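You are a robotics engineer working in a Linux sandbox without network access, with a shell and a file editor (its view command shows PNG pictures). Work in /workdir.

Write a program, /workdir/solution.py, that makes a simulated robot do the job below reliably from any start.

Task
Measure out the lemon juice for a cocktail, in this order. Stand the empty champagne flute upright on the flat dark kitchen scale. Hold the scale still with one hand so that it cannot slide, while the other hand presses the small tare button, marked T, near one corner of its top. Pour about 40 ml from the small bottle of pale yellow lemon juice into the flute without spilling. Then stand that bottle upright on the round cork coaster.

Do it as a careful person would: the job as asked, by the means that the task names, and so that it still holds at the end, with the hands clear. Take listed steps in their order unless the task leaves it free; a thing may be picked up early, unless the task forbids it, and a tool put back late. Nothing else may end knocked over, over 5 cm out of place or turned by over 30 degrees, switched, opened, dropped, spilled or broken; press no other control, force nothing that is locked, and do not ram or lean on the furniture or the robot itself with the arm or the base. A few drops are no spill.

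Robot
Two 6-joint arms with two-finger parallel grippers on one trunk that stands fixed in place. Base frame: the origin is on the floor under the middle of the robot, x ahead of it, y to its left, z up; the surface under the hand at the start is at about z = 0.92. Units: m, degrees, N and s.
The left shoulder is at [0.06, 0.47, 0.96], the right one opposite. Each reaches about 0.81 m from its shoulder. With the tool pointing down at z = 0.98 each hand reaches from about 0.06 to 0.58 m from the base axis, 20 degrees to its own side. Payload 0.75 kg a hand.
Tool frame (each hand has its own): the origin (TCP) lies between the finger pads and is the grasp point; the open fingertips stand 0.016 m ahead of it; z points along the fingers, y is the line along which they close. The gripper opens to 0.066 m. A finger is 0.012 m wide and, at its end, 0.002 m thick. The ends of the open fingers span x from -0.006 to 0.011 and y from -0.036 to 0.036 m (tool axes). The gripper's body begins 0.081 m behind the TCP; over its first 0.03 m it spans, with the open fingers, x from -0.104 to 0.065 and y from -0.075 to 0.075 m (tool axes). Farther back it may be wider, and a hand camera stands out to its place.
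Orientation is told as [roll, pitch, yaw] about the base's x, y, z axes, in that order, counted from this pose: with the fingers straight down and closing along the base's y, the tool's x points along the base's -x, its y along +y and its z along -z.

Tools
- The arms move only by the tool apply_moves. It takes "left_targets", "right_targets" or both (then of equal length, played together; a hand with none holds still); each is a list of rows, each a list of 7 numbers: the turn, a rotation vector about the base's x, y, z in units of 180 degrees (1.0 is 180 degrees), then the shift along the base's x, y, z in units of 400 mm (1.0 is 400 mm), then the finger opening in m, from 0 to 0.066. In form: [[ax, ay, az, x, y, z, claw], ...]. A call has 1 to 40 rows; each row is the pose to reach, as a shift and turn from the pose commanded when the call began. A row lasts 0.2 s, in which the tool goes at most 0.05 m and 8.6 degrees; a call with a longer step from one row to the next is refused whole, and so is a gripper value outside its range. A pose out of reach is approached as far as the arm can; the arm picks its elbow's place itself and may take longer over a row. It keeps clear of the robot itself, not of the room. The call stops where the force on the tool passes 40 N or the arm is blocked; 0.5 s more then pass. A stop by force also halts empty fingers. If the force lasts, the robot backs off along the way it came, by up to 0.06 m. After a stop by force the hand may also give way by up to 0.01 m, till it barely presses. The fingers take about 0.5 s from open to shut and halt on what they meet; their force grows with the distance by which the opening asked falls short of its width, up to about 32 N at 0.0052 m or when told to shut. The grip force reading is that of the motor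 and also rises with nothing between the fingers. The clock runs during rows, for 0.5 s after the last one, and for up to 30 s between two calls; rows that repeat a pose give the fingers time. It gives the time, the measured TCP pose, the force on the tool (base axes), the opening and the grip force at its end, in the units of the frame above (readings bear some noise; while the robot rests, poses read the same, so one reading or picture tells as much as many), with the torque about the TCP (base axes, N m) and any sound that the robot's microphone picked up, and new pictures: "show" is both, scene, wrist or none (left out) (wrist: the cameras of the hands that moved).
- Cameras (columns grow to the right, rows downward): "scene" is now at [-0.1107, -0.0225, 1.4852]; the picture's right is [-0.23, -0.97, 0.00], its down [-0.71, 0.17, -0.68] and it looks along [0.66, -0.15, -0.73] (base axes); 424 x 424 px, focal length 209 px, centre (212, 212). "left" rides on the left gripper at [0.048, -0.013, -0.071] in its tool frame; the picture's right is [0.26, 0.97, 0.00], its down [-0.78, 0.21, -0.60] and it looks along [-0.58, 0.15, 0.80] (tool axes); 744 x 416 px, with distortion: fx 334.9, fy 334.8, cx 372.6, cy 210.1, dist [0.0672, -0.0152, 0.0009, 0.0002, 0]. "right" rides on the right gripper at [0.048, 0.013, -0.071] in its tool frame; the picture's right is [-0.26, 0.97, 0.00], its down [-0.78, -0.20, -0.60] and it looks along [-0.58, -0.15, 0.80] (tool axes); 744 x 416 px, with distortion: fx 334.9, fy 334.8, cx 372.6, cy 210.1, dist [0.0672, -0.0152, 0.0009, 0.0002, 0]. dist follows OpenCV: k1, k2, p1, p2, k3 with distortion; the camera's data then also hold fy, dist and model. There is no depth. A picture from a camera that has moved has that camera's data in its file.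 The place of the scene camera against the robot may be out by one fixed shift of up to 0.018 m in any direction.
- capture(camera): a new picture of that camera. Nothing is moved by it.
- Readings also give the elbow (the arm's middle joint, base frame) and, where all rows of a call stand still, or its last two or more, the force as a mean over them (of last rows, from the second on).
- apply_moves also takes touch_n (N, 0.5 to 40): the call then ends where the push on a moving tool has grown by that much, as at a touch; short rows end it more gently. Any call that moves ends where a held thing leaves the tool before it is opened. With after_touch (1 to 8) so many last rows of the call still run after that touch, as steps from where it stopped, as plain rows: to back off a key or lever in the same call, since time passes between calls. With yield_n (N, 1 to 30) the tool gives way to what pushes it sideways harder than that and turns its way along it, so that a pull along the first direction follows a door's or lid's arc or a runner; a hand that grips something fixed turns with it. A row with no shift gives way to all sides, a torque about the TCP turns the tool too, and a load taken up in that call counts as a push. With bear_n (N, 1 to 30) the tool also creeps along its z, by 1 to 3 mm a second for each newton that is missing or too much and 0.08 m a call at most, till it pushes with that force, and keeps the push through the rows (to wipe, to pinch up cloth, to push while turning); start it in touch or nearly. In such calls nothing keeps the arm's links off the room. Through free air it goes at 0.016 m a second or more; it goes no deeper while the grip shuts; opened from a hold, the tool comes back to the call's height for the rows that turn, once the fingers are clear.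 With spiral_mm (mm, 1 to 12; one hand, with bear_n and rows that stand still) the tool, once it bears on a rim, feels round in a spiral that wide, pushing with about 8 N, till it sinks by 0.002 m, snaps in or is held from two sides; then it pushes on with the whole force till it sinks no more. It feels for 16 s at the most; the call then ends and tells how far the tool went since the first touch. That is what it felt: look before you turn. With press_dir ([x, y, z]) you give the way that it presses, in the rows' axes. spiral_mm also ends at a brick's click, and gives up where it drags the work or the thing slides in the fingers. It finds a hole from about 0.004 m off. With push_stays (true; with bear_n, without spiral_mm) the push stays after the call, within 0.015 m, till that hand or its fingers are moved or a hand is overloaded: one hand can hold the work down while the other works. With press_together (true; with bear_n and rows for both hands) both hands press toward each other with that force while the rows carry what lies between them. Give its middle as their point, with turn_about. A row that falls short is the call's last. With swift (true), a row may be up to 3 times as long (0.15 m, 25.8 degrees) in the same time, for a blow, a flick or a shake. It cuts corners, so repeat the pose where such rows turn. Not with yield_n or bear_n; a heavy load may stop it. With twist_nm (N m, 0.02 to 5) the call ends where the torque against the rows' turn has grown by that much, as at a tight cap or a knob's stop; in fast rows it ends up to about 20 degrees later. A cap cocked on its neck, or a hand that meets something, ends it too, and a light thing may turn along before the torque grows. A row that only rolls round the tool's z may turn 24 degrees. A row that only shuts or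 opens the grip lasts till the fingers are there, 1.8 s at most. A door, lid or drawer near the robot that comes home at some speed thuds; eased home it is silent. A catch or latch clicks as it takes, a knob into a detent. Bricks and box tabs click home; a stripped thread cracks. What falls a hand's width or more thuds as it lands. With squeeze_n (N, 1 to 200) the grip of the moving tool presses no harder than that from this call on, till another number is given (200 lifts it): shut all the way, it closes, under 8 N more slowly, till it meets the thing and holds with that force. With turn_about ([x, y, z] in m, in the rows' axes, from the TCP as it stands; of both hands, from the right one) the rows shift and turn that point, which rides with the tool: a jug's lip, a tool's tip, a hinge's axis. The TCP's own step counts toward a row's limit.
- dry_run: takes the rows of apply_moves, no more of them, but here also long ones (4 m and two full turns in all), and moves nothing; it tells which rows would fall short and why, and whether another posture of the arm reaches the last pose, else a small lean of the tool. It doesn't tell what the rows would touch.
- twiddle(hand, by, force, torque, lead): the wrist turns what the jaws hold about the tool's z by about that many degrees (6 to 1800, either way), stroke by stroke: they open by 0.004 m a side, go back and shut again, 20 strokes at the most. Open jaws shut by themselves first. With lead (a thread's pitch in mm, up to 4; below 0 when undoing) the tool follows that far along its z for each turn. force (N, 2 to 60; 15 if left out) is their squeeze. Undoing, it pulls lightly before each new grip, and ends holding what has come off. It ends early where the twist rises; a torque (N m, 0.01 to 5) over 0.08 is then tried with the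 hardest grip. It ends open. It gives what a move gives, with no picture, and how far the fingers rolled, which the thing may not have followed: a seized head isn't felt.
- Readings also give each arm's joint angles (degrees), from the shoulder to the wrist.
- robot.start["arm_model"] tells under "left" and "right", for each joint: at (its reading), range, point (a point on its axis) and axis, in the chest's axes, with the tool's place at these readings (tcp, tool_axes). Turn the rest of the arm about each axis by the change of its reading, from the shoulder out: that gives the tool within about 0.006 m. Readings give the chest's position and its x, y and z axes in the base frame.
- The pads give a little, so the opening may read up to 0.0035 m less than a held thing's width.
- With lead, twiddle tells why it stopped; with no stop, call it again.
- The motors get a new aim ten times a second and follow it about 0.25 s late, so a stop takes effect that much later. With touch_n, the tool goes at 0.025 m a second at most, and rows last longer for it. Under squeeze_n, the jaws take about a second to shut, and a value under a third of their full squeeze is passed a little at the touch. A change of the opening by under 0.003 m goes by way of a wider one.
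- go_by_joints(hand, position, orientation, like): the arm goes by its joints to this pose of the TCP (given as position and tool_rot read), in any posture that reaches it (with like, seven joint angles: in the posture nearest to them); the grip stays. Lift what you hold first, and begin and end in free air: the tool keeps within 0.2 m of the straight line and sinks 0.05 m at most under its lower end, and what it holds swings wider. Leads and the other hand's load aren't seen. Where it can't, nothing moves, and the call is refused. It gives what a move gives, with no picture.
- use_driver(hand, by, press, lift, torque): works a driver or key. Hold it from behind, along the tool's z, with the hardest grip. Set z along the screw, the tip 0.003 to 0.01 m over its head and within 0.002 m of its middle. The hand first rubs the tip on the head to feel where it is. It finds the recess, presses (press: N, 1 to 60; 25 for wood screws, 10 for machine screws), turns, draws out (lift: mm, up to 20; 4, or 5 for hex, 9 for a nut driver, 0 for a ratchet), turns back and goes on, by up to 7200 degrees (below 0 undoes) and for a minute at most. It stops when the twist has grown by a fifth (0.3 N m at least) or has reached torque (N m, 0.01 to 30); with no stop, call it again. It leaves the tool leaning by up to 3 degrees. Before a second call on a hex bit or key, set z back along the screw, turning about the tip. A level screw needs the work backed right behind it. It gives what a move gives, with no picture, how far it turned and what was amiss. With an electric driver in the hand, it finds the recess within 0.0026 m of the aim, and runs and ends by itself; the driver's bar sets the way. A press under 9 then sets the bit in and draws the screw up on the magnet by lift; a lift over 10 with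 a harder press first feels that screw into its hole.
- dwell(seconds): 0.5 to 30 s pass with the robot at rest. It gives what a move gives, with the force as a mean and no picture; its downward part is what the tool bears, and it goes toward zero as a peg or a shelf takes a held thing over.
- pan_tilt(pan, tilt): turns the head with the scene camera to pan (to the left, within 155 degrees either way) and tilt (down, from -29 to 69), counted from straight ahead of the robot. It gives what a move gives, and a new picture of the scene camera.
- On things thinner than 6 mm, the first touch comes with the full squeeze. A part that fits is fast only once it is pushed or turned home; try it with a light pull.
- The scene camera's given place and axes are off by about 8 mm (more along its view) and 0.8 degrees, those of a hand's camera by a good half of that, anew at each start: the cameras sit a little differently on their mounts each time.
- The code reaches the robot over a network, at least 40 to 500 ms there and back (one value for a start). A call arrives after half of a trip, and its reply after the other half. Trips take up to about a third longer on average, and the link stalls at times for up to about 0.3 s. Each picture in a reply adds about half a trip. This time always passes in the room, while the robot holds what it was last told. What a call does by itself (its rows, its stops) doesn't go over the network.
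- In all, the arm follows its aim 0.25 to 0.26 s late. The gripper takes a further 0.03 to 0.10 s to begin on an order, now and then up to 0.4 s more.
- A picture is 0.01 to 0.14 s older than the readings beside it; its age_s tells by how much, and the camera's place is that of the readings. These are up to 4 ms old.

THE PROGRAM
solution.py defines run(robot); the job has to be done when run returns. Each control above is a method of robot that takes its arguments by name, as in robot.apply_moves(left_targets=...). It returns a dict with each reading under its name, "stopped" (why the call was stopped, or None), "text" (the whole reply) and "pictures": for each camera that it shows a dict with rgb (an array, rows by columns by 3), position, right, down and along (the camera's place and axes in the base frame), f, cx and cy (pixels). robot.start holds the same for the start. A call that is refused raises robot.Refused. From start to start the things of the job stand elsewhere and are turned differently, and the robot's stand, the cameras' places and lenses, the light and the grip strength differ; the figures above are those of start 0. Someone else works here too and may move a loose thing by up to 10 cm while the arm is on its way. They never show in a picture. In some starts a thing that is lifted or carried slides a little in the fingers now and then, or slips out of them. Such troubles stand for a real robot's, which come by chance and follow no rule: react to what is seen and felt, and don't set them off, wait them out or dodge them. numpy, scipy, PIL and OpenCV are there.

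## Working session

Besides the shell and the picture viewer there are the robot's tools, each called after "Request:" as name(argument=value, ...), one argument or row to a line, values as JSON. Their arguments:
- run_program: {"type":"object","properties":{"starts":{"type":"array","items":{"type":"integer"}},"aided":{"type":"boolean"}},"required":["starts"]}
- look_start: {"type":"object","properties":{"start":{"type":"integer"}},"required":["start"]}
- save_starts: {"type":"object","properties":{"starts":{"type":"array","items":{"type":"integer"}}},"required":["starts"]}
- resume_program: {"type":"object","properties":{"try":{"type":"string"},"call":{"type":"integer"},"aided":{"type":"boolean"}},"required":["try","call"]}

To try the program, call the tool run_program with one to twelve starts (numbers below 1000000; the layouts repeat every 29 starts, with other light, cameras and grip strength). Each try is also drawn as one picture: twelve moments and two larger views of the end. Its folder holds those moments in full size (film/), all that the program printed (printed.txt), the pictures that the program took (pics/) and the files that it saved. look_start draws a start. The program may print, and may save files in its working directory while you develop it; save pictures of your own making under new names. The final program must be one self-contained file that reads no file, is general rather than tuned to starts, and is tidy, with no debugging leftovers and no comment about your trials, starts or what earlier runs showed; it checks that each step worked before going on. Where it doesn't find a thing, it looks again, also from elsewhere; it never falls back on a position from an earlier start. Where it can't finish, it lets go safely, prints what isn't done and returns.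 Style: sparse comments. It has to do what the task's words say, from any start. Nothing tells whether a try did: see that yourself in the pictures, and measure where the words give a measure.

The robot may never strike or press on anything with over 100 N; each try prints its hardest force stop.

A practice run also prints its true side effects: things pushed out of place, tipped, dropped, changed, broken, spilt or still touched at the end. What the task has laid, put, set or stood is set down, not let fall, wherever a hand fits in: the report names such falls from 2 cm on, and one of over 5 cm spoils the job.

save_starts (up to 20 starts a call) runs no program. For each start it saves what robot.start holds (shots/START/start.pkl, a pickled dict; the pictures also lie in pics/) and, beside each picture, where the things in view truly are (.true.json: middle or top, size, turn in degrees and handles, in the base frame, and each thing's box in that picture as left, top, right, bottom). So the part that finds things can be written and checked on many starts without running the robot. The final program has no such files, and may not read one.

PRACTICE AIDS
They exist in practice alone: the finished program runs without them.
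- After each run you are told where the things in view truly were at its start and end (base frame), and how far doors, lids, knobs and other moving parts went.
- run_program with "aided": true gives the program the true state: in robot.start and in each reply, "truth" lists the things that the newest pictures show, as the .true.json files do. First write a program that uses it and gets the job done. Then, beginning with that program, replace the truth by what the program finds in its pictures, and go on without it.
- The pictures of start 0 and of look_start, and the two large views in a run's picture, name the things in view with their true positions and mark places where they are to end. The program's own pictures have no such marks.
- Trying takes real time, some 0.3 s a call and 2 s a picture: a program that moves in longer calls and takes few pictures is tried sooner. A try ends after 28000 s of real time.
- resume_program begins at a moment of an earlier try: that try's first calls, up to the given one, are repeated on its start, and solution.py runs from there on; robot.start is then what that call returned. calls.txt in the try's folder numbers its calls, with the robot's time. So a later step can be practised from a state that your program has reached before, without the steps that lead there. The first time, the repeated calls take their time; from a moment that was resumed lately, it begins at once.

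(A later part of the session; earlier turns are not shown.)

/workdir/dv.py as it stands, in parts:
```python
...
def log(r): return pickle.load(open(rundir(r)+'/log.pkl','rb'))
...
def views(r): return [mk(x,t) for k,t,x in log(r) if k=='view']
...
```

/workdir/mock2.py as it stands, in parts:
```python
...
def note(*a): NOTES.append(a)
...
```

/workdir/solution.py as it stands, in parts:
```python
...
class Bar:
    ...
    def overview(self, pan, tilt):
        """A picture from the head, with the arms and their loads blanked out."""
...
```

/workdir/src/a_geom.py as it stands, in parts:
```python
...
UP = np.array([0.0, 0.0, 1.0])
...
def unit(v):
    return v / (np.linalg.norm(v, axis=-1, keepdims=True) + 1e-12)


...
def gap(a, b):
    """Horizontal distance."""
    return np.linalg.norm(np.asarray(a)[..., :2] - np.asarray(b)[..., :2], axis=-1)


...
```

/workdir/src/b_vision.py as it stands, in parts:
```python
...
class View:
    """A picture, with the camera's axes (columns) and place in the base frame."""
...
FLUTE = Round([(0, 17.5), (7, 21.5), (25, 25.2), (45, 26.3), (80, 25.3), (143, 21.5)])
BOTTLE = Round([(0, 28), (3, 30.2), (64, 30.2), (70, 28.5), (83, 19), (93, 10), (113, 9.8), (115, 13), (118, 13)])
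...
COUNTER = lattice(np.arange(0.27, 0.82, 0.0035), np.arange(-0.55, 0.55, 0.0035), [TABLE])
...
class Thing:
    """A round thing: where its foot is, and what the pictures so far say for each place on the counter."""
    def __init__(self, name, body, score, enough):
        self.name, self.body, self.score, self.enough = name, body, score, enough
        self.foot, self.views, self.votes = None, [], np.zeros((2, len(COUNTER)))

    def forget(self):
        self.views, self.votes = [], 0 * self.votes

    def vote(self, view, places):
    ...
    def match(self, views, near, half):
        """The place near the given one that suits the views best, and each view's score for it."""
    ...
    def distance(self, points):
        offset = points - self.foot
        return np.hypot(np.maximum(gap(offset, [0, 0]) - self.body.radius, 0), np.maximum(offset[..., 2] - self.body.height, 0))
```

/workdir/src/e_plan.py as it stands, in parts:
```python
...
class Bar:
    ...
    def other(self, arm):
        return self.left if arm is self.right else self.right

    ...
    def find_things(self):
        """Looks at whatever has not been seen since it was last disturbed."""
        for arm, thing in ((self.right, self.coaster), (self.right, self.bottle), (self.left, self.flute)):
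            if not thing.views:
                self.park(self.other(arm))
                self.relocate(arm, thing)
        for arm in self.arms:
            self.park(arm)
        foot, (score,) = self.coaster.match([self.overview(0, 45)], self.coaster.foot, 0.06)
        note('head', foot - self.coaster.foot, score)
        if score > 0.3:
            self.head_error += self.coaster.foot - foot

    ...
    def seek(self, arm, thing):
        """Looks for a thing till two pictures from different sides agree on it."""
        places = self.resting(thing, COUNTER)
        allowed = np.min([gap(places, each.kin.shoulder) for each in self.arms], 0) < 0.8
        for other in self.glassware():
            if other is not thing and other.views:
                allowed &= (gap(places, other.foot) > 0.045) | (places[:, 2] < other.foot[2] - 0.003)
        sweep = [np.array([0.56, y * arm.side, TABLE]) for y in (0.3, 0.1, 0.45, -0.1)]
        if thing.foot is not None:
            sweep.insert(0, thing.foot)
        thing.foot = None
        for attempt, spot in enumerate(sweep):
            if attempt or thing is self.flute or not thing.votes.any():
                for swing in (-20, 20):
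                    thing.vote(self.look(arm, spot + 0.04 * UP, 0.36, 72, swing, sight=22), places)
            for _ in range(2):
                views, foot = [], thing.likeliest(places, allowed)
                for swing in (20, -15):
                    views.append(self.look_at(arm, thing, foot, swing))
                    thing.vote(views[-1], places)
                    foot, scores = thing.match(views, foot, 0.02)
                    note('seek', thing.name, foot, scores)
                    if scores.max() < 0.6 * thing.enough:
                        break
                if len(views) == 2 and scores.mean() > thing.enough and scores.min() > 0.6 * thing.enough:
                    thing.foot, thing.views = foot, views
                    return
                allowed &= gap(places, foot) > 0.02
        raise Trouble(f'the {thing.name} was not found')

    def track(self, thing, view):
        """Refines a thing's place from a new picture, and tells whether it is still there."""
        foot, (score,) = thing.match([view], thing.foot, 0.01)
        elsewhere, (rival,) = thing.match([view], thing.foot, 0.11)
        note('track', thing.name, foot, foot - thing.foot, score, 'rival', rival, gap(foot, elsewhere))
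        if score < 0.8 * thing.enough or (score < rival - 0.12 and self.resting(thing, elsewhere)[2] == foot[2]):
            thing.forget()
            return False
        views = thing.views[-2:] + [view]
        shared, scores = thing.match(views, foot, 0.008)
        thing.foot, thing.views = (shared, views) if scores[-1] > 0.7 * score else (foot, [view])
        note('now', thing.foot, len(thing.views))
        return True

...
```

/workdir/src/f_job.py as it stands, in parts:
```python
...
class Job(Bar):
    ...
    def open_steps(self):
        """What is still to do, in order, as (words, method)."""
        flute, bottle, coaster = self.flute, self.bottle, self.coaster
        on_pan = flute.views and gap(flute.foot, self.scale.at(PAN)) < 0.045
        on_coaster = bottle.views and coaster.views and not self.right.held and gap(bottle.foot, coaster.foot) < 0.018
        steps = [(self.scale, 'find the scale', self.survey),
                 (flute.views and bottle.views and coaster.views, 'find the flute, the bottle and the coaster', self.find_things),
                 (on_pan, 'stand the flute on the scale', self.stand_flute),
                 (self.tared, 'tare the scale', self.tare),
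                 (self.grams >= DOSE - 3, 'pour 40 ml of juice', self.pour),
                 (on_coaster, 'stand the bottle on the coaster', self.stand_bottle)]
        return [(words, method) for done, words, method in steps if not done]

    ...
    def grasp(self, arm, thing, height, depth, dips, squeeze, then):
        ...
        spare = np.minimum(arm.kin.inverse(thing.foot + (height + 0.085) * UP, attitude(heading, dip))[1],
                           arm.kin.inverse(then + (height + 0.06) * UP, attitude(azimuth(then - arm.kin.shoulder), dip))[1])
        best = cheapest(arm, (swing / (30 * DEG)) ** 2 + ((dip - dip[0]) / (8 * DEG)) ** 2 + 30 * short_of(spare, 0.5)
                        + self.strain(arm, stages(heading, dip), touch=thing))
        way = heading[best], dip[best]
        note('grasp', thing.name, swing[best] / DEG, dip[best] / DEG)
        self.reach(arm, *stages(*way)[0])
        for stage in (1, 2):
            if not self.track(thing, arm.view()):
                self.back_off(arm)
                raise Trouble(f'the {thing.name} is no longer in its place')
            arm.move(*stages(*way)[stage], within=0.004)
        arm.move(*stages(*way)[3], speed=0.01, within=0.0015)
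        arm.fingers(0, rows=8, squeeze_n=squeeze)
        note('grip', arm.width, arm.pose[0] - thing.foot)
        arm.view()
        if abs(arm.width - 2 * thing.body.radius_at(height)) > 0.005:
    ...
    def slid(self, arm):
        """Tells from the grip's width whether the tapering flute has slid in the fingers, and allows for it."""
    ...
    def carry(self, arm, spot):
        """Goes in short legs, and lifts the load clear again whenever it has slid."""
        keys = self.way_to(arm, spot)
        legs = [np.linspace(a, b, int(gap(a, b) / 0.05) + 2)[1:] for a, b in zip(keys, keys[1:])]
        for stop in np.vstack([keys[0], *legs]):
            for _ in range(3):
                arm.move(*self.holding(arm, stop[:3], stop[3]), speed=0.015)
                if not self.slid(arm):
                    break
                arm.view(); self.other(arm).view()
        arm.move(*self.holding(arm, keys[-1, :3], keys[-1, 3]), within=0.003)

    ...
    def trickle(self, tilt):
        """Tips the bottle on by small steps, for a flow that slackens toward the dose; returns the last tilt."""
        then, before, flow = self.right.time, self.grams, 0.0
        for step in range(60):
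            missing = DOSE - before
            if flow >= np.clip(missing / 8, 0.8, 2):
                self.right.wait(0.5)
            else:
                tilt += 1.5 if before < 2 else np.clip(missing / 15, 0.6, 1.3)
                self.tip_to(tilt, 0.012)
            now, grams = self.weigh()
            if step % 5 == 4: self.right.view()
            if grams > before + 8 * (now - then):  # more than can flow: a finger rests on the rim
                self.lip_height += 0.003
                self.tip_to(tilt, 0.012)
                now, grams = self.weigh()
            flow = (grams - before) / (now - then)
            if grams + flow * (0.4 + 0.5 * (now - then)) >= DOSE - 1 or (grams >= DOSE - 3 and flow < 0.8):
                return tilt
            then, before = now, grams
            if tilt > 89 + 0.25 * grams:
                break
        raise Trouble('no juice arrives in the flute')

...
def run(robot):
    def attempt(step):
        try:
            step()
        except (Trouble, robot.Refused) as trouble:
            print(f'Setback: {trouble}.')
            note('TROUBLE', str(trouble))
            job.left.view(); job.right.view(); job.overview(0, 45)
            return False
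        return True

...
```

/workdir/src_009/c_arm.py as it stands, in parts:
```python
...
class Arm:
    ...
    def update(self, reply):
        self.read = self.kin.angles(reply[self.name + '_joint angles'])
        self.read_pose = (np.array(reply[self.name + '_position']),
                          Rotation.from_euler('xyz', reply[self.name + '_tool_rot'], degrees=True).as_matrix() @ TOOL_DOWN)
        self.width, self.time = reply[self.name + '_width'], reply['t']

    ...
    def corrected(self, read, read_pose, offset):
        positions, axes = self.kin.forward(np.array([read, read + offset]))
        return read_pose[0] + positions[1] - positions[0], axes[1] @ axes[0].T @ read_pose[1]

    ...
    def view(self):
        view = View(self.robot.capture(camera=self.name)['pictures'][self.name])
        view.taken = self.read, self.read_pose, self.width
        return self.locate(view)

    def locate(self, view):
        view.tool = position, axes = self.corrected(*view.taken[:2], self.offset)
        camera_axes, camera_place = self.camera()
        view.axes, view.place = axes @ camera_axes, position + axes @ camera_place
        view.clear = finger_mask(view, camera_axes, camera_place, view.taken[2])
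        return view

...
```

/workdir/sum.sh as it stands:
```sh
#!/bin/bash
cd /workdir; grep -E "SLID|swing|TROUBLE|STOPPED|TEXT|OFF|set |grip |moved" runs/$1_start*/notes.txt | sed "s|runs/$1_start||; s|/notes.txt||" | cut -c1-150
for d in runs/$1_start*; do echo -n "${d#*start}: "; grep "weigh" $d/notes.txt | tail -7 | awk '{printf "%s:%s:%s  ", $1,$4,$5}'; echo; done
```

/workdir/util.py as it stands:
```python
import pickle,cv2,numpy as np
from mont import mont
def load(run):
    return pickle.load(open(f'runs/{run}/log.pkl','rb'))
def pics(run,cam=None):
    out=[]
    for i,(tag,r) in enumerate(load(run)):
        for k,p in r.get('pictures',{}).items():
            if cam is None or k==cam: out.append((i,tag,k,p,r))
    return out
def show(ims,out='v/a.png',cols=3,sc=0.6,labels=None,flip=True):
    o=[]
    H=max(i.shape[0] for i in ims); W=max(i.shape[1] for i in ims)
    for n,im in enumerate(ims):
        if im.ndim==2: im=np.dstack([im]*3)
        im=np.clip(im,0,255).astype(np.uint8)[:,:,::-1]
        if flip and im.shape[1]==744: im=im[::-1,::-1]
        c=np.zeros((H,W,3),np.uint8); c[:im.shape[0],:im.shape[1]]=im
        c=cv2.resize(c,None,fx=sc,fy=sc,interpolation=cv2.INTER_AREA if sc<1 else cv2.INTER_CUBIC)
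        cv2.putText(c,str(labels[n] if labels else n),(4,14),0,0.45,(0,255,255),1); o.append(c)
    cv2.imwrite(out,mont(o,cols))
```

```bash
cd /workdir; cat > t42.py <<'E'
from dv import *
# per-view error of the flute on the scale vs truth, by elevation
rows=[]
for r in sorted(glob.glob('runs/012_start*')):
    L=log(r); tr={}; off=None
    for k,t,x in L:
        if k=='call' and 'truth' in x[2]: tr.update({a['name']:a for a in x[2]['truth']})
        if k=='view': last=x
        if k!='note': continue
        if x[0]=='survey': off=x[1][:2]-np.array(tr['kitchen scale']['centre'][:2])
        if x[0]=='track' and x[1] in('flute','bottle') and x[4]>.25:
            nm=dict(flute='champagne flute',bottle='lemon juice bottle')[x[1]]
            e=x[2][:2]-off-np.array(tr[nm]['centre'][:2]); s=unit(x[2]+.065*UP-last['place']); al=unit(s[:2])
            rows.append((x[1],x[2][2]>.93,np.degrees(np.arcsin(-s[2])),np.linalg.norm(x[2]+.065*UP-last['place']),e@al*1e3,e@[-al[1],al[0]]*1e3,x[4],r[-2:]))
for a in sorted(rows,key=lambda a:(a[0],a[1],a[2])): print(a[0],a[1],'el %.0f d %.2f along %.0f lat %.0f sc %.2f'%a[2:7],a[7])
E
timeout 200 python3 t42.py | awk '$1=="flute" && $2=="True" || NR%3==0'
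```

```text
bottle False el 16 d 0.15 along -6 lat 1 sc 0.56 20
bottle False el 17 d 0.15 along -0 lat -0 sc 0.44 27
bottle False el 21 d 0.21 along 1 lat 1 sc 0.54 28
bottle False el 23 d 0.19 along 4 lat 0 sc 0.53 23
bottle False el 24 d 0.20 along 2 lat -1 sc 0.49 27
bottle False el 34 d 0.24 along 3 lat 2 sc 0.43 20
bottle False el 42 d 0.25 along 2 lat 1 sc 0.37 21
bottle False el 43 d 0.25 along 0 lat -1 sc 0.64 20
bottle False el 43 d 0.24 along 1 lat -1 sc 0.48 27
bottle False el 50 d 0.25 along 0 lat -2 sc 0.49 21
bottle True el 16 d 0.15 along -6 lat 2 sc 0.52 28
flute False el 11 d 0.16 along -1 lat -0 sc 0.54 27
flute False el 15 d 0.15 along -2 lat -0 sc 0.56 28
flute False el 18 d 0.14 along -7 lat 0 sc 0.52 21
flute False el 19 d 0.19 along -1 lat -2 sc 0.48 20
flute False el 44 d 0.25 along -3 lat 2 sc 0.52 25
flute False el 44 d 0.25 along -5 lat 2 sc 0.44 27
flute True el 11 d 0.31 along 0 lat 1 sc 0.32 25
flute True el 11 d 0.31 along 1 lat -0 sc 0.35 25
flute True el 15 d 0.23 along -0 lat -0 sc 0.45 21
flute True el 16 d 0.26 along 7 lat -1 sc 0.48 20
flute True el 16 d 0.22 along -3 lat 2 sc 0.44 21
flute True el 16 d 0.24 along 0 lat 1 sc 0.43 25
flute True el 17 d 0.25 along 12 lat 2 sc 0.40 27
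flute True el 17 d 0.25 along -2 lat -1 sc 0.47 20
flute True el 17 d 0.25 along -2 lat 0 sc 0.47 21
flute True el 17 d 0.30 along 16 lat -2 sc 0.32 23
flute True el 18 d 0.29 along 16 lat -1 sc 0.35 23
flute True el 18 d 0.30 along 14 lat 1 sc 0.40 27
flute True el 18 d 0.25 along -2 lat 0 sc 0.43 21
flute True el 18 d 0.30 along 17 lat -2 sc 0.39 23
flute True el 18 d 0.30 along 11 lat 2 sc 0.39 27
flute True el 18 d 0.25 along 0 lat 2 sc 0.47 20
flute True el 18 d 0.29 along 17 lat -2 sc 0.39 23
flute True el 18 d 0.29 along 1 lat -1 sc 0.27 27
flute True el 20 d 0.29 along 6 lat -2 sc 0.31 28
flute True el 20 d 0.29 along 8 lat -0 sc 0.39 28
flute True el 23 d 0.27 along 11 lat 2 sc 0.46 28
flute True el 23 d 0.27 along 10 lat 2 sc 0.55 25
flute True el 24 d 0.26 along 9 lat 1 sc 0.43 20
flute True el 24 d 0.26 along 9 lat 1 sc 0.38 27
flute True el 25 d 0.25 along 10 lat -0 sc 0.49 28
flute True el 25 d 0.25 along 4 lat -1 sc 0.44 23
flute True el 26 d 0.25 along 9 lat 2 sc 0.45 23
flute True el 44 d 0.25 along 3 lat -0 sc 0.50 23
flute True el 47 d 0.24 along 3 lat -0 sc 0.53 23
```

```bash
cd /workdir; cp -r src src_012; python3 - <<'E'
import re
def sub(f,a,b,n=1):
    s=open(f).read(); assert s.count(a)>=1,(f,a); 
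    if n: assert s.count(a)==n,(f,a,s.count(a))
    open(f,'w').write(s.replace(a,b))
B,P,J='src/b_vision.py','src/e_plan.py','src/f_job.py'
sub(B,'''        self.foot, self.views, self.votes = None, [], np.zeros((2, len(COUNTER)))

    def forget(self):
        self.views, self.votes = [], 0 * self.votes
''','''        self.foot = None
        self.forget()

    def forget(self):
        self.seen, self.doubt, self.votes = False, 0.006 ** 2 * np.eye(2), np.zeros((2, len(COUNTER)))

    def refine(self, foot, view):
        """Weighs a new sighting against the place so far; a low view tells little about distance."""
        sight = unit(foot + self.body.height / 2 * UP - view.place)
        along, blur_along = unit(sight[:2]), 0.002 / max(sight[2] ** 2, 0.04)
        least = 0.0015 ** 2 * np.eye(2)
        doubt = self.doubt + least
        gain = doubt @ np.linalg.inv(doubt + least + blur_along ** 2 * np.outer(along, along))
        self.foot = self.foot + np.r_[gain @ (foot - self.foot)[:2], 0]
        self.seen, self.doubt = True, doubt - gain @ doubt
''')
sub(P,'if not thing.views:','if not thing.seen:')
sub(P,'other is not thing and other.views','other is not thing and other.seen')
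sub(P,'thing.foot, thing.views = foot, views','thing.foot, thing.seen, thing.doubt = foot, True, 0.0025 ** 2 * np.eye(2)')
sub(P,'''        views = thing.views[-2:] + [view]
        shared, scores = thing.match(views, foot, 0.008)
        thing.foot, thing.views = (shared, views) if scores[-1] > 0.7 * score else (foot, [view])
        note('now', thing.foot, len(thing.views))
''','''        thing.refine(foot, view)
        note('now', thing.foot, np.sqrt(np.linalg.eigvalsh(thing.doubt)))
''')
sub(J,'flute.views','flute.seen',0); sub(J,'bottle.views','bottle.seen',0); sub(J,'coaster.views','coaster.seen',0)
E
grep -n "\.views" src/*.py mock2.py; cat > t43.py <<'E'
from dv import *
# replay of refine on the flute / bottle vs truth in aided runs
for r in sorted(glob.glob('runs/012_start*')):
    L=log(r); tr={}; off=None; T=dict(flute=Thing('flute',FLUTE,None,0),bottle=Thing('bottle',BOTTLE,None,0)); out=[]; cur=None
    NM=dict(flute='champagne flute',bottle='lemon juice bottle'); first=True
    err=lambda n: np.round((T[n].foot[:2]-off-np.array(tr[NM[n]]['centre'][:2]))*1e3).astype(int)
    for k,t,x in L:
        if k=='call' and 'truth' in x[2]: tr.update({a['name']:a for a in x[2]['truth']})
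        if k=='view': last=x
        if k!='note': continue
        if x[0]=='survey': off=x[1][:2]-np.array(tr['kitchen scale']['centre'][:2])
        if x[0]=='seek' and x[1] in T: T[x[1]].foot=x[2]; T[x[1]].doubt=.0025**2*np.eye(2)
        if x[0]=='grasp': cur=x[1]
        if x[0]=='set': T[cur].forget(); T[cur].foot=np.r_[x[1][:2],x[2]]
        if x[0]=='track' and x[1] in T and x[4]>.224:
            if gap(T[x[1]].foot,x[2])>.025: T[x[1]].forget(); T[x[1]].foot=x[2]-x[3]
            v=View.__new__(View); v.place=last['place']; b=T[x[1]].foot; T[x[1]].refine(x[2],v)
            if x[1]=='flute' and x[2][2]>.93: out.append(f'{err("flute")}d{gap(b,T["flute"].foot)*1e3:.0f}')
        if x[0]=='grip': out.append(f'grip {cur} {err(cur)}')
    print(r[-2:],*out)
E
timeout 300 python3 t43.py
```

```text
20 grip flute [ 1 -1] [2 0]d2 [0 2]d2 grip bottle [0 1] [-1  1]d1 [-2  1]d1
21 grip flute [-4  2] [ 1 -1]d0 [-2  1]d3 grip bottle [ 2 -1] [-1  1]d1 [-1  1]d0
23 grip flute [-2 -2] [ 3 -4]d1 [ 2 -2]d1 [-1  1]d4 grip bottle [2 0] [-2  0]d1 [-1  0]d0 [ 0 -1]d1 grip bottle [ 0 -2] [-1 -1]d1 [-1 -2]d0
25 grip flute [-3  0] [-4  0]d9 [-3  1]d1 grip bottle [2 1] [-3  1]d0 [-3  1]d1
27 grip flute [-5  0] [ 4 -1]d3 [3 1]d2 grip bottle [0 3] [3 1]d1 grip bottle [-2  1] [3 0]d0 [ 1 -1]d2
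28 grip flute [-1  0] [ 6 -5]d17 [-1  0]d9 grip bottle [-3  0] [-1  0]d0 [-1 -1]d1 grip bottle [0 2]
```

```bash
cd /workdir; python3 - <<'E'
def sub(f,a,b,n=1):
    s=open(f).read(); assert s.count(a)==n,(f,a,s.count(a))
    open(f,'w').write(s.replace(a,b))
C,J='src/c_arm.py','src/f_job.py'
sub(C,'''        view.tool = position, axes = self.corrected(*view.taken[:2], self.offset)
''','''        position, axes = self.corrected(*view.taken[:2], self.offset)
        view.tool = position, axes  # dev
''')
s=open(J).read().split('\n'); out=[]
for l in s:
    t=l.strip()
    if t in('arm.view()','arm.view(); self.other(arm).view()','if step % 5 == 4: self.right.view()','job.left.view(); job.right.view(); job.overview(0, 45)'): l+='  # dev'
    out.append(l)
open(J,'w').write('\n'.join(out))
sub(J,'for step in range(60):','for _ in range(60):')
sub(J,'if step % 5 == 4: self.right.view()  # dev','if _ % 5 == 4: self.right.view()  # dev')
sub(J,'''                if not self.slid(arm):
                    break
                arm.view(); self.other(arm).view()  # dev''','''                if not self.slid(arm):
                    break
                arm.view(); self.other(arm).view()  # dev''')
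E
cat > final.py <<'E'
import glob,re,ast,collections
src=''.join(open(f).read() for f in sorted(glob.glob('/workdir/src/[a-y]_*.py')))
lines=[l for l in src.split('\n') if not l.strip().startswith('note(') and not l.endswith('# dev')]
out='\n'.join(lines).rstrip('\n')+'\n'
assert 'note(' not in out
open('/workdir/solution.py','w').write(out)
t=ast.parse(out); used=collections.Counter(); defs=[]
for n in ast.walk(t):
    if isinstance(n,ast.Name): (used.update([n.id]) if isinstance(n.ctx,ast.Load) else defs.append(n.id))
    if isinstance(n,ast.Attribute): (used.update([n.attr]) if isinstance(n.ctx,ast.Load) else defs.append(n.attr))
    if isinstance(n,(ast.FunctionDef,ast.ClassDef)): defs.append(n.name)
print('unused:',sorted({d for d in defs if not used[d]}))
for f in ast.walk(t):
    if isinstance(f,ast.FunctionDef):
        loads={n.id for n in ast.walk(f) if isinstance(n,ast.Name) and isinstance(n.ctx,ast.Load)}
        st={n.id for n in ast.walk(f) if isinstance(n,ast.Name) and isinstance(n.ctx,ast.Store)}|{a.arg for a in f.args.args}
        if st-loads-{'_','self'}: print(f.name,st-loads-{'_','self'})
print(len(lines),'lines; longest',max(map(len,lines)),'; over 130:',sum(len(l)>130 for l in lines))
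E
python3 final.py; ./build.sh; grep -n "# dev" src/*.py | cut -c1-110; timeout 400 python3 mock2.py 0 3 14 23 2>&1 | tail -5
```

```text
unused: ['_', 'run']
1405 lines; longest 143 ; over 130: 20
src/c_arm.py:72:        view.tool = position, axes  # dev
src/f_job.py:59:        arm.view()  # dev
src/f_job.py:121:                arm.view(); self.other(arm).view()  # dev
src/f_job.py:134:        arm.view()  # dev
src/f_job.py:187:            arm.view()  # dev
src/f_job.py:222:        arm.view()  # dev
src/f_job.py:298:            if _ % 5 == 4: self.right.view()  # dev
src/f_job.py:330:        arm.view()  # dev
src/f_job.py:365:            job.left.view(); job.right.view(); job.overview(0, 45)  # dev
3 t 345 calls 241 pics 82 cpu 21 jump 11 [('grasp', -16.0, 38.0), ('carry', 0.0, 0.03, 0.0), ('carry', -10.0, 0.03, 0.0), ('hover', -15.0, 60.0), ('hover', 15.0, 45.0), ('grasp', 24.0, 6.0), ('pour', 20.0, -1.0), ('carry', 10.0, 0.03, 0.1)]
Done: the scale shows 42 g of juice.
14 t 335 calls 236 pics 82 cpu 21 jump 11 [('grasp', 0.0, 38.0), ('carry', 0.0, 0.03, 0.0), ('carry', -20.0, 0.03, 0.0), ('hover', -15.0, 60.0), ('hover', 15.0, 45.0), ('grasp', -24.0, 6.0), ('pour', -20.0, 1.0), ('carry', -10.0, 0.03, 0.0)]
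Done: the scale shows 42 g of juice.
23 t 334 calls 235 pics 82 cpu 20 jump 11 [('grasp', 0.0, 45.0), ('carry', 0.0, 0.03, 0.0), ('carry', 0.0, 0.03, 0.0), ('hover', -15.0, 60.0), ('hover', 15.0, 45.0), ('grasp', -32.0, 6.0), ('pour', -20.0, 1.0), ('carry', -20.0, 0.03, 0.0)]
```

Request:
run_program(
  starts=[103,105,161,220,333,1004],
)

```text
start 103: the program ran to its end; ended at 424 s after 253 calls; force stops 0; side effects: none; picture: runs/013_start103/film.png
truly, at the start (base frame, m): champagne flute middle [0.674, 0.224, 0.991], turned 167.0 degrees; kitchen scale pan top [0.518, 0.008, 0.938], turned -90.0 degrees; kitchen scale middle [0.5, 0.008, 0.929], turned -90.0 degrees; lemon juice bottle middle [0.457, -0.257, 0.979], turned -13.0 degrees; coaster middle [0.64, -0.219, 0.923], turned 90.0 degrees; gin stopper middle [0.565, 0.495, 0.932], turned -90.0 degrees; bar spoon middle [0.545, -0.61, 0.924], turned -88.0 degrees; dial middle [0.585, 0.65, 0.968], turned to 0.0 degrees (shut 0.0, open 355.0); kitchen timer middle [0.585, 0.65, 0.937], turned -90.0 degrees
truly, at the end (base frame, m): champagne flute middle [0.514, 0.007, 1.009], turned 146.0 degrees; kitchen scale pan top [0.518, 0.008, 0.938], turned -90.0 degrees; kitchen scale middle [0.5, 0.008, 0.929], turned -90.0 degrees; kitchen scale tare button middle [0.414, -0.047, 0.939], slid to -0.0 (shut 0.0, open 0.002); lemon juice bottle middle [0.64, -0.218, 0.985], turned -46.0 degrees; coaster middle [0.64, -0.219, 0.923], turned 90.0 degrees; gin stopper middle [0.565, 0.495, 0.932], turned -90.0 degrees; bar spoon middle [0.545, -0.61, 0.924], turned -88.0 degrees; dial middle [0.585, 0.65, 0.968], turned to 0.0 degrees (shut 0.0, open 355.0); kitchen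 timer middle [0.585, 0.65, 0.937], turned -90.0 degrees
truly, parts that move: dial turns from 0 (shut) to 355 (open) degrees: 0 at the start, 0 to 0 on the way, 0 at the end; kitchen scale tare button slides from 0 (shut) to 2 (open) mm: -0 at the start, -0 to 2 on the way, -0 at the end
Done: the scale shows 40 g of juice.
real s 704 robot s 424 views 94 MB 386

start 105: the program ran to its end; ended at 335 s after 210 calls; force stops 0; side effects: none; picture: runs/013_start105/film.png
truly, at the start (base frame, m): champagne flute middle [0.544, 0.279, 0.991], turned 90.0 degrees; kitchen scale pan top [0.421, 0.035, 0.938], turned -103.0 degrees; kitchen scale middle [0.403, 0.039, 0.929], turned -103.0 degrees; lemon juice bottle middle [0.386, -0.286, 0.979], turned -158.0 degrees; coaster middle [0.615, -0.163, 0.923], turned -94.0 degrees; gin stopper middle [0.565, 0.495, 0.932], turned -90.0 degrees; bar spoon middle [0.545, -0.61, 0.924], turned -88.0 degrees; dial middle [0.585, 0.65, 0.968], turned to 0.0 degrees (shut 0.0, open 355.0); kitchen timer middle [0.585, 0.65, 0.937], turned -90.0 degrees
truly, at the end (base frame, m): champagne flute middle [0.419, 0.034, 1.009], turned 62.0 degrees; kitchen scale pan top [0.42, 0.036, 0.938], turned -102.0 degrees; kitchen scale middle [0.403, 0.039, 0.929], turned -102.0 degrees; kitchen scale tare button middle [0.307, 0.004, 0.939], slid to -0.0 (shut 0.0, open 0.002); lemon juice bottle middle [0.618, -0.161, 0.985], turned 180.0 degrees; coaster middle [0.615, -0.163, 0.923], turned -94.0 degrees; gin stopper middle [0.565, 0.495, 0.932], turned -90.0 degrees; dial middle [0.585, 0.65, 0.968], turned to 0.0 degrees (shut 0.0, open 355.0); bar spoon middle [0.545, -0.61, 0.924], turned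 -88.0 degrees; kitchen timer middle [0.585, 0.65, 0.937], turned -90.0 degrees
truly, parts that move: dial turns from 0 (shut) to 355 (open) degrees: 0 at the start, 0 to 0 on the way, 0 at the end; kitchen scale tare button slides from 0 (shut) to 2 (open) mm: -0 at the start, -0 to 2 on the way, -0 at the end
Done: the scale shows 40 g of juice.
real s 614 robot s 335 views 79 MB 386

start 161: the program ran to its end; ended at 349 s after 205 calls; force stops 0; side effects: none; picture: runs/013_start161/film.png
truly, at the start (base frame, m): champagne flute middle [0.674, 0.224, 0.991], turned 167.0 degrees; kitchen scale pan top [0.518, 0.008, 0.938], turned -90.0 degrees; kitchen scale middle [0.5, 0.008, 0.929], turned -90.0 degrees; lemon juice bottle middle [0.457, -0.257, 0.979], turned -13.0 degrees; coaster middle [0.64, -0.219, 0.923], turned 90.0 degrees; gin stopper middle [0.565, 0.495, 0.932], turned -90.0 degrees; bar spoon middle [0.545, -0.61, 0.924], turned -88.0 degrees; dial middle [0.585, 0.65, 0.968], turned to 0.0 degrees (shut 0.0, open 355.0); kitchen timer middle [0.585, 0.65, 0.937], turned -90.0 degrees
truly, at the end (base frame, m): champagne flute middle [0.519, 0.008, 1.009], turned 125.0 degrees; kitchen scale pan top [0.518, 0.008, 0.938], turned -90.0 degrees; kitchen scale middle [0.5, 0.008, 0.929], turned -90.0 degrees; kitchen scale tare button middle [0.414, -0.047, 0.939], slid to -0.0 (shut 0.0, open 0.002); lemon juice bottle middle [0.646, -0.215, 0.985], turned -6.0 degrees; coaster middle [0.64, -0.219, 0.923], turned 90.0 degrees; gin stopper middle [0.565, 0.495, 0.932], turned -90.0 degrees; bar spoon middle [0.545, -0.61, 0.924], turned -88.0 degrees; dial middle [0.585, 0.65, 0.968], turned to 0.0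 degrees (shut 0.0, open 355.0); kitchen timer middle [0.585, 0.65, 0.937], turned -90.0 degrees
truly, parts that move: dial turns from 0 (shut) to 355 (open) degrees: 0 at the start, 0 to 0 on the way, 0 at the end; kitchen scale tare button slides from 0 (shut) to 2 (open) mm: -0 at the start, -0 to 2 on the way, -0 at the end
Done: the scale shows 43 g of juice.
real s 595 robot s 349 views 77 MB 386

start 220: the program ran to its end; ended at 339 s after 200 calls; force stops 0; side effects: none; picture: runs/013_start220/film.png
truly, at the start (base frame, m): champagne flute middle [0.624, 0.388, 0.991], turned -164.0 degrees; kitchen scale pan top [0.514, 0.15, 0.938], turned -90.0 degrees; kitchen scale middle [0.496, 0.15, 0.929], turned -90.0 degrees; lemon juice bottle middle [0.449, -0.127, 0.979], turned 29.0 degrees; coaster middle [0.643, -0.035, 0.923], turned 157.0 degrees; bar spoon middle [0.645, -0.51, 0.924], turned -88.0 degrees; gin stopper middle [0.665, 0.595, 0.932], turned -90.0 degrees
truly, at the end (base frame, m): champagne flute middle [0.503, 0.137, 1.009], turned 169.0 degrees; kitchen scale pan top [0.514, 0.15, 0.938], turned -90.0 degrees; kitchen scale middle [0.496, 0.15, 0.929], turned -90.0 degrees; kitchen scale tare button middle [0.41, 0.095, 0.939], slid to -0.0 (shut 0.0, open 0.002); lemon juice bottle middle [0.625, -0.038, 0.985], turned 32.0 degrees; coaster middle [0.643, -0.035, 0.923], turned 157.0 degrees; bar spoon middle [0.645, -0.51, 0.924], turned -88.0 degrees; gin stopper middle [0.665, 0.595, 0.932], turned -90.0 degrees
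truly, parts that move: kitchen scale tare button slides from 0 (shut) to 2 (open) mm: -0 at the start, -0 to 2 on the way, -0 at the end
Done: the scale shows 39 g of juice.
real s 606 robot s 339 views 77 MB 386

start 333: the program ran to its end; ended at 351 s after 192 calls; force stops 0; side effects: none; picture: runs/013_start333/film.png
truly, at the start (base frame, m): champagne flute middle [0.659, 0.152, 0.991], turned 178.0 degrees; kitchen scale pan top [0.518, 0.003, 0.938], turned -90.0 degrees; kitchen scale middle [0.5, 0.003, 0.929], turned -90.0 degrees; lemon juice bottle middle [0.45, -0.252, 0.979], turned 179.0 degrees; coaster middle [0.577, -0.207, 0.923], turned -14.0 degrees; gin stopper middle [0.565, 0.495, 0.932], turned -90.0 degrees; bar spoon middle [0.545, -0.61, 0.924], turned -88.0 degrees; dial middle [0.585, 0.65, 0.968], turned to 0.0 degrees (shut 0.0, open 355.0); kitchen timer middle [0.585, 0.65, 0.937], turned -90.0 degrees
truly, at the end (base frame, m): champagne flute middle [0.517, 0.005, 1.009], turned 134.0 degrees; kitchen scale pan top [0.518, 0.003, 0.938], turned -90.0 degrees; kitchen scale middle [0.5, 0.003, 0.929], turned -90.0 degrees; kitchen scale tare button middle [0.414, -0.052, 0.939], slid to -0.0 (shut 0.0, open 0.002); lemon juice bottle middle [0.577, -0.205, 0.985], turned -174.0 degrees; coaster middle [0.577, -0.207, 0.923], turned -14.0 degrees; gin stopper middle [0.565, 0.495, 0.932], turned -90.0 degrees; bar spoon middle [0.545, -0.61, 0.924], turned -88.0 degrees; dial middle [0.585, 0.65, 0.968], turned to 0.0 degrees (shut 0.0, open 355.0); kitchen timer middle [0.585, 0.65, 0.937], turned -90.0 degrees
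truly, parts that move: dial turns from 0 (shut) to 355 (open) degrees: 0 at the start, 0 to 0 on the way, 0 at the end; kitchen scale tare button slides from 0 (shut) to 2 (open) mm: -0 at the start, -0 to 2 on the way, -0 at the end
Done: the scale shows 39 g of juice.
real s 605 robot s 351 views 73 MB 385

start 1004: the program ran to its end; ended at 344 s after 208 calls; force stops 0; side effects: none; picture: runs/013_start1004/film.png
truly, at the start (base frame, m): champagne flute middle [0.544, 0.279, 0.991], turned 90.0 degrees; kitchen scale pan top [0.421, 0.035, 0.938], turned -103.0 degrees; kitchen scale middle [0.403, 0.039, 0.929], turned -103.0 degrees; lemon juice bottle middle [0.386, -0.286, 0.979], turned -158.0 degrees; coaster middle [0.615, -0.163, 0.923], turned -94.0 degrees; gin stopper middle [0.565, 0.495, 0.932], turned -90.0 degrees; bar spoon middle [0.545, -0.61, 0.924], turned -88.0 degrees; dial middle [0.585, 0.65, 0.968], turned to 0.0 degrees (shut 0.0, open 355.0); kitchen timer middle [0.585, 0.65, 0.937], turned -90.0 degrees
truly, at the end (base frame, m): champagne flute middle [0.418, 0.039, 1.009], turned 62.0 degrees; kitchen scale pan top [0.42, 0.035, 0.938], turned -103.0 degrees; kitchen scale middle [0.403, 0.039, 0.929], turned -103.0 degrees; kitchen scale tare button middle [0.307, 0.004, 0.939], slid to -0.0 (shut 0.0, open 0.002); lemon juice bottle middle [0.614, -0.165, 0.985], turned -137.0 degrees; coaster middle [0.615, -0.163, 0.923], turned -94.0 degrees; gin stopper middle [0.565, 0.495, 0.932], turned -90.0 degrees; dial middle [0.585, 0.65, 0.968], turned to 0.0 degrees (shut 0.0, open 355.0); bar spoon middle [0.545, -0.61, 0.924], turned -88.0 degrees; kitchen timer middle [0.585, 0.65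, 0.937], turned -90.0 degrees
truly, parts that move: dial turns from 0 (shut) to 355 (open) degrees: 0 at the start, 0 to 0 on the way, 0 at the end; kitchen scale tare button slides from 0 (shut) to 2 (open) mm: -0 at the start, -0 to 2 on the way, -0 at the end
Done: the scale shows 39 g of juice.
real s 624 robot s 344 views 80 MB 386
```

```bash
cd /workdir; ./sum.sh 013 | cut -c1-170; grep -E "STEP|seek" runs/013_start103/notes.txt | cut -c1-130
```

```text
1004: 126.3 v26 grip 0.0505 [0.0001 0.0002 0.0877]
1004: 135.4 v28 SLID 0.0442 0.0452
1004: 143.2 v30 SLID 0.0183 0.043
1004: 153.1 v34 swing -4.0 0.006 -0.01 0.2077 0.2077
1004: 159.7 v34 set [0.4239 0.0335 0.9185] 0.938 0.043
1004: 247.7 v44 grip 0.02 [-0.0033 0.0017 0.1052]
1004: 324.7 v75 set [0.6209 -0.164 0.929] 0.926 0.0197
103: 129.7 v26 grip 0.0498 [0. -0.0003 0.087]
103: 149.8 v28 SLID 0.01 0.0486
103: 152.4 v32 swing -2.0 0.01 -0.008 0.2692 0.2692
103: 158.9 v32 set [0.5162 0.0019 0.9273] 0.938 0.0486
103: 250.0 v42 grip 0.0188 [-0.0035 -0.0025 0.1058]
103: 331.7 v74 set [0.6389 -0.2159 0.9301] 0.926 0.0171
103: 391.4 v86 grip 0.0194 [-0.003 -0.0025 0.106]
103: 404.2 v89 set [0.6383 -0.2174 0.9259] 0.926 0.0193
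105: 120.2 v26 grip 0.051 [0.0007 0.0006 0.0883]
105: 141.6 v30 swing 0. 0.008 -0.002 0.307 0.307
105: 145.3 v30 set [0.4237 0.032 0.9372] 0.938 0.051
105: 228.1 v40 grip 0.0201 [-0.0011 -0.0034 0.1031]
105: 316.3 v74 set [0.6184 -0.1612 0.9269] 0.926 0.02
161: 131.0 v26 grip 0.0499 [0.0005 0.0012 0.0876]
161: 152.3 v30 swing 0. 0.004 -0.004 0.3828 0.3828
161: 155.6 v30 set [0.5146 0.0066 0.9363] 0.938 0.0499
161: 249.7 v40 grip 0.0201 [-0.0048 -0.0009 0.104]
161: 328.5 v72 set [0.6391 -0.2154 0.9276] 0.926 0.02
220: 119.9 v26 grip 0.0503 [0.0005 -0.0008 0.0881]
220: 142.8 v30 swing -2.0 0. -0.004 0.2699 0.2699
220: 146.6 v30 set [0.5063 0.1296 0.9378] 0.938 0.0503
220: 240.9 v40 grip 0.0186 [-0.0036 -0.001 0.1054]
220: 318.3 v72 set [0.6451 -0.032 0.926] 0.926 0.0169
333: 135.5 v26 grip 0.0502 [0.0004 -0.0012 0.0872]
333: 157.7 v30 swing 0. 0.006 -0.004 0.3687 0.3687
333: 161.0 v30 set [0.5197 0.0019 0.9366] 0.938 0.0502
333: 253.1 v40 grip 0.0195 [-0.0033 0.0004 0.1027]
333: 331.1 v68 set [0.5805 -0.2033 0.9265] 0.926 0.0184
1004: 287.1:24:83.4  288.6:26:84.5  289.9:30:85.5  291.3:34:85.4  292.6:36:85.4  294.0:39:85.4  299.0:39:71.8  
103: 289.8:27:84.2  291.1:32:84.3  292.3:34:84.4  293.6:36:84.3  294.9:38:84.3  296.2:40:84.3  300.9:40:70.6  
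105: 272.1:33:83.7  273.4:35:83.7  274.6:36:83.8  276.1:37:83.8  277.3:38:84.7  278.6:39:84.6  283.2:40:70.5  
161: 291.5:29:84.6  292.6:31:84.7  294.0:32:84.8  295.1:33:85.7  296.2:36:86.7  297.9:41:87.0  302.7:43:72.7  
220: 281.3:29:83.3  283.2:32:84.3  284.6:33:84.3  285.6:34:85.1  287.0:37:85.1  288.6:38:85.1  293.4:39:71.2  
333: 292.6:22:83.9  294.2:25:83.9  295.4:27:84.3  297.1:28:85.7  298.4:33:86.4  299.9:37:86.4  305.1:39:72.8  
   0.0 v-1 STEP find the scale
  52.5 v14 STEP find the flute, the bottle and the coaster
  78.2 v15 seek coaster [0.6365 -0.218 0.92] [0.7931]
  81.6 v16 seek coaster [0.637 -0.218 0.92] [0.7878 0.4908]
  85.3 v17 seek bottle [0.452 -0.255 0.92] [0.4829]
  89.1 v18 seek bottle [0.452 -0.255 0.92] [0.4829 0.5139]
 100.7 v21 seek flute [0.673 0.2245 0.92] [0.4607]
 103.7 v22 seek flute [0.672 0.223 0.92] [0.4459 0.4376]
 108.3 v23 STEP stand the flute on the scale
 174.8 v34 STEP tare the scale
 226.6 v39 STEP pour 40 ml of juice
 310.3 v72 STEP stand the bottle on the coaster
 338.2 v75 STEP find the flute, the bottle and the coaster
 355.0 v80 seek bottle [0.6165 -0.2305 0.926] [0.4044]
 358.9 v81 seek bottle [0.616 -0.231 0.926] [0.4038 0.3618]
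 363.9 v82 STEP stand the bottle on the coaster
 410.7 v90 STEP find the flute, the bottle and the coaster
```

```bash
cd /workdir; sed -n '/STEP stand the flute/,/STEP tare/p' runs/013_start1004/notes.txt | cut -c1-140; timeout 100 python3 dv.py 013_start1004 26-35 3 0.6
```

```text
 110.6 v23 STEP stand the flute on the scale
 113.8 v24 track flute [0.547 0.278 0.92] [0.001 0. 0.] 0.541 rival 0.541 0.
 113.8 v24 now [0.5463 0.2781 0.92] [0.0013 0.0024]
 113.8 v24 grasp flute 0. 45.0
 116.6 v25 track flute [0.5443 0.2796 0.92] [-0.002 0.0015 0.] 0.4097 rival 0.4097 0.
 116.6 v25 now [0.5465 0.2786 0.92] [0.0012 0.0028]
 120.1 v26 track flute [0.5445 0.2801 0.92] [-0.002 0.0015 0.] 0.4291 rival 0.4291 0.
 120.1 v26 now [0.5466 0.2791 0.92] [0.0012 0.0032]
 126.3 v26 grip 0.0505 [0.0001 0.0002 0.0877]
 126.3 v27 carry 0. 0.03 0.
 132.0 v28 scale [0.4061 0.0395 0.9368] [0.0003 0.0019 -0.0012] -102.3 0.8262
 132.0 v28 grams 0
 132.0 v28 carry 0. 0.03 0.
 135.4 v28 SLID 0.0442 0.0452
 143.2 v30 SLID 0.0183 0.043
 153.1 v34 swing -4.0 0.006 -0.01 0.2077 0.2077
 153.1 v34 scale [0.4059 0.0392 0.9372] [-0.0001 -0.0003 -0.0008] -102.4 0.7869
 159.7 v34 set [0.4239 0.0335 0.9185] 0.938 0.043
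 171.9 v36 scale [0.4062 0.0373 0.9387] [0.0002 -0.0018 0.0007] -102.5 0.7854
 171.9 v36 grams 115
 171.9 v36 track flute [0.4319 0.0305 0.938] [0.008 -0.003 0.] 0.369 rival 0.369 0.
 171.9 v36 now [0.4251 0.0344 0.938] [0.0015 0.006]
 171.9 v36 STEP tare the scale
```

View /workdir/v/a.png

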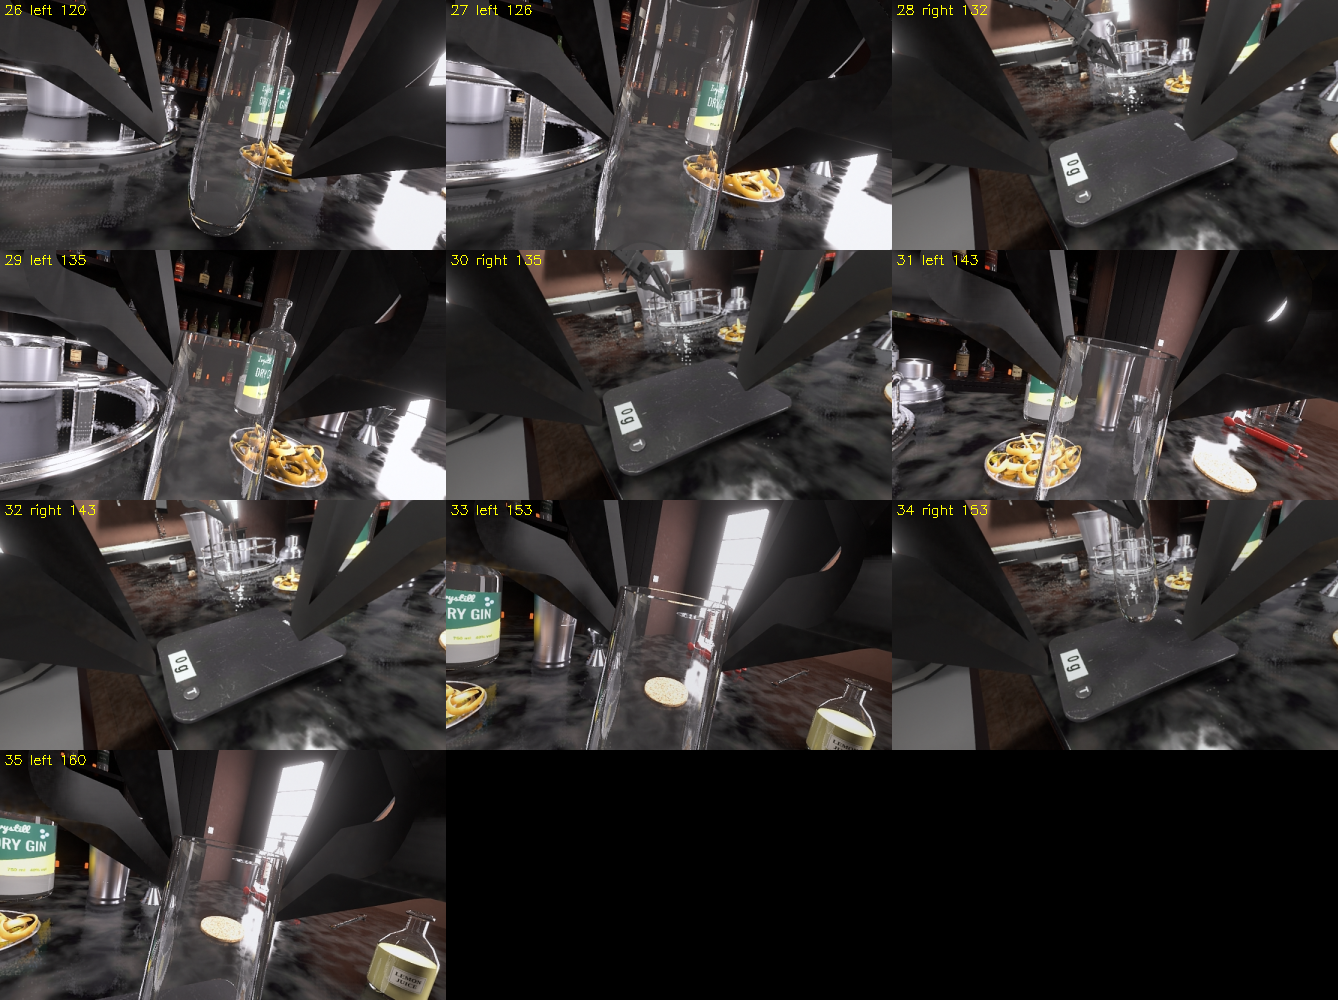

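```bash
cd /workdir; for d in runs/01[0-3]_start*; do if grep -q SLID $d/notes.txt; then echo "$d: $(grep -E 'SLID|grip|set |swing|FAULT' $d/notes.txt | awk '{ if ($3=="SLID") printf "%s SLID %s w%s | ",$2,$4,$5; else if ($3=="grip") printf "grip %s | ",$4; else if ($3=="set") printf "set %s/%s | ",$6,$7; else if ($3=="swing") printf "%s up %s | ",$2,$5; else printf "%s %s | ",$3,$4}' | cut -c1-260)"; fi; done; cat t38.py | head -30
```

```text
runs/010_start14: grip 0.0493 | v28 SLID 0.0317 w0.0455 | 
runs/011_start34: grip 0.0492 | v28 SLID 0.0054 w0.0485 | v32 up 0.004 | set 0.9354]/0.938 | grip 0.0198 | set 0.9305]/0.926 | 
runs/011_start47: grip 0.0496 | v28 SLID 0.0092 w0.0484 | v32 up 0.006 | set 0.9354]/0.938 | grip 0.0198 | set 0.9272]/0.926 | 
runs/012_start23: FAULT a | grip 0.0513 | v39 SLID 0.025 w0.0483 | v43 up 0.002 | set 0.9365]/0.938 | FAULT E | grip 0.0194 | set 0.9249]/0.92 | grip 0.0198 | set 0.9283]/0.926 | 
runs/012_start25: grip 0.0511 | FAULT F | v28 SLID 0.0492 w0.0452 | v32 up 0.004 | set 0.9398]/0.938 | grip 0.0193 | set 0.9278]/0.926 | 
runs/012_start28: grip 0.0503 | FAULT f | v28 SLID 0.02 w0.0479 | v30 SLID 0.0083 w0.0469 | v34 up -0.006 | set 0.945]/0.938 | grip 0.0195 | FAULT g | TROUBLE the | grip 0.0185 | set 0.926]/0.926 | 
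runs/013_start1004: grip 0.0505 | v28 SLID 0.0442 w0.0452 | v30 SLID 0.0183 w0.043 | v34 up 0.006 | set 0.9185]/0.938 | grip 0.02 | set 0.929]/0.926 | 
runs/013_start103: grip 0.0498 | v28 SLID 0.01 w0.0486 | v32 up 0.01 | set 0.9273]/0.938 | grip 0.0188 | set 0.9301]/0.926 | grip 0.0194 | set 0.9259]/0.926 | 
from dv import *
for r in sorted(glob.glob('runs/012_start*')):
    L=log(r); tr=None; out={'left':[],'right':[]}
    for k,t,x in L:
        if k=='call' and 'truth' in x[2]: tr=x[2]['truth']
        if k=='view' and x['cam']!='scene':
            w=x['taken'][2]; name={'left':'champagne flute','right':'lemon juice bottle'}[x['cam']]
            th=[a for a in tr if a['name']==name]
            if th and .012<w<.056:
                p,R=x['tool']; c=R.T@(np.array(th[0]['centre'])-p)*1e3
                out[x['cam']].append(f"{t:.0f}: w{w*1e3:.1f} ({c[0]:.0f},{c[1]:.0f},{c[2]:.0f}) tilt {th[0].get('tilt')}")
    print(r[5:]); print('  L',*out['left'],sep=' | '); print('  R',*out['right'],sep=' | ')
print(th)
for r in sorted(glob.glob('runs/01[012]_start*')):
    w=[(t,x[2]['right_width']) for k,t,x in log(r) if k=='call' and .012<x[2].get('right_width',0)<.0215]
    print(r[5:],w[0][1]*1e3 if w else '',[(round(b[0]),round((b[1]-a[1])*1e3,1)) for a,b in zip(w,w[1:]) if abs(b[1]-a[1])>.00025])
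```

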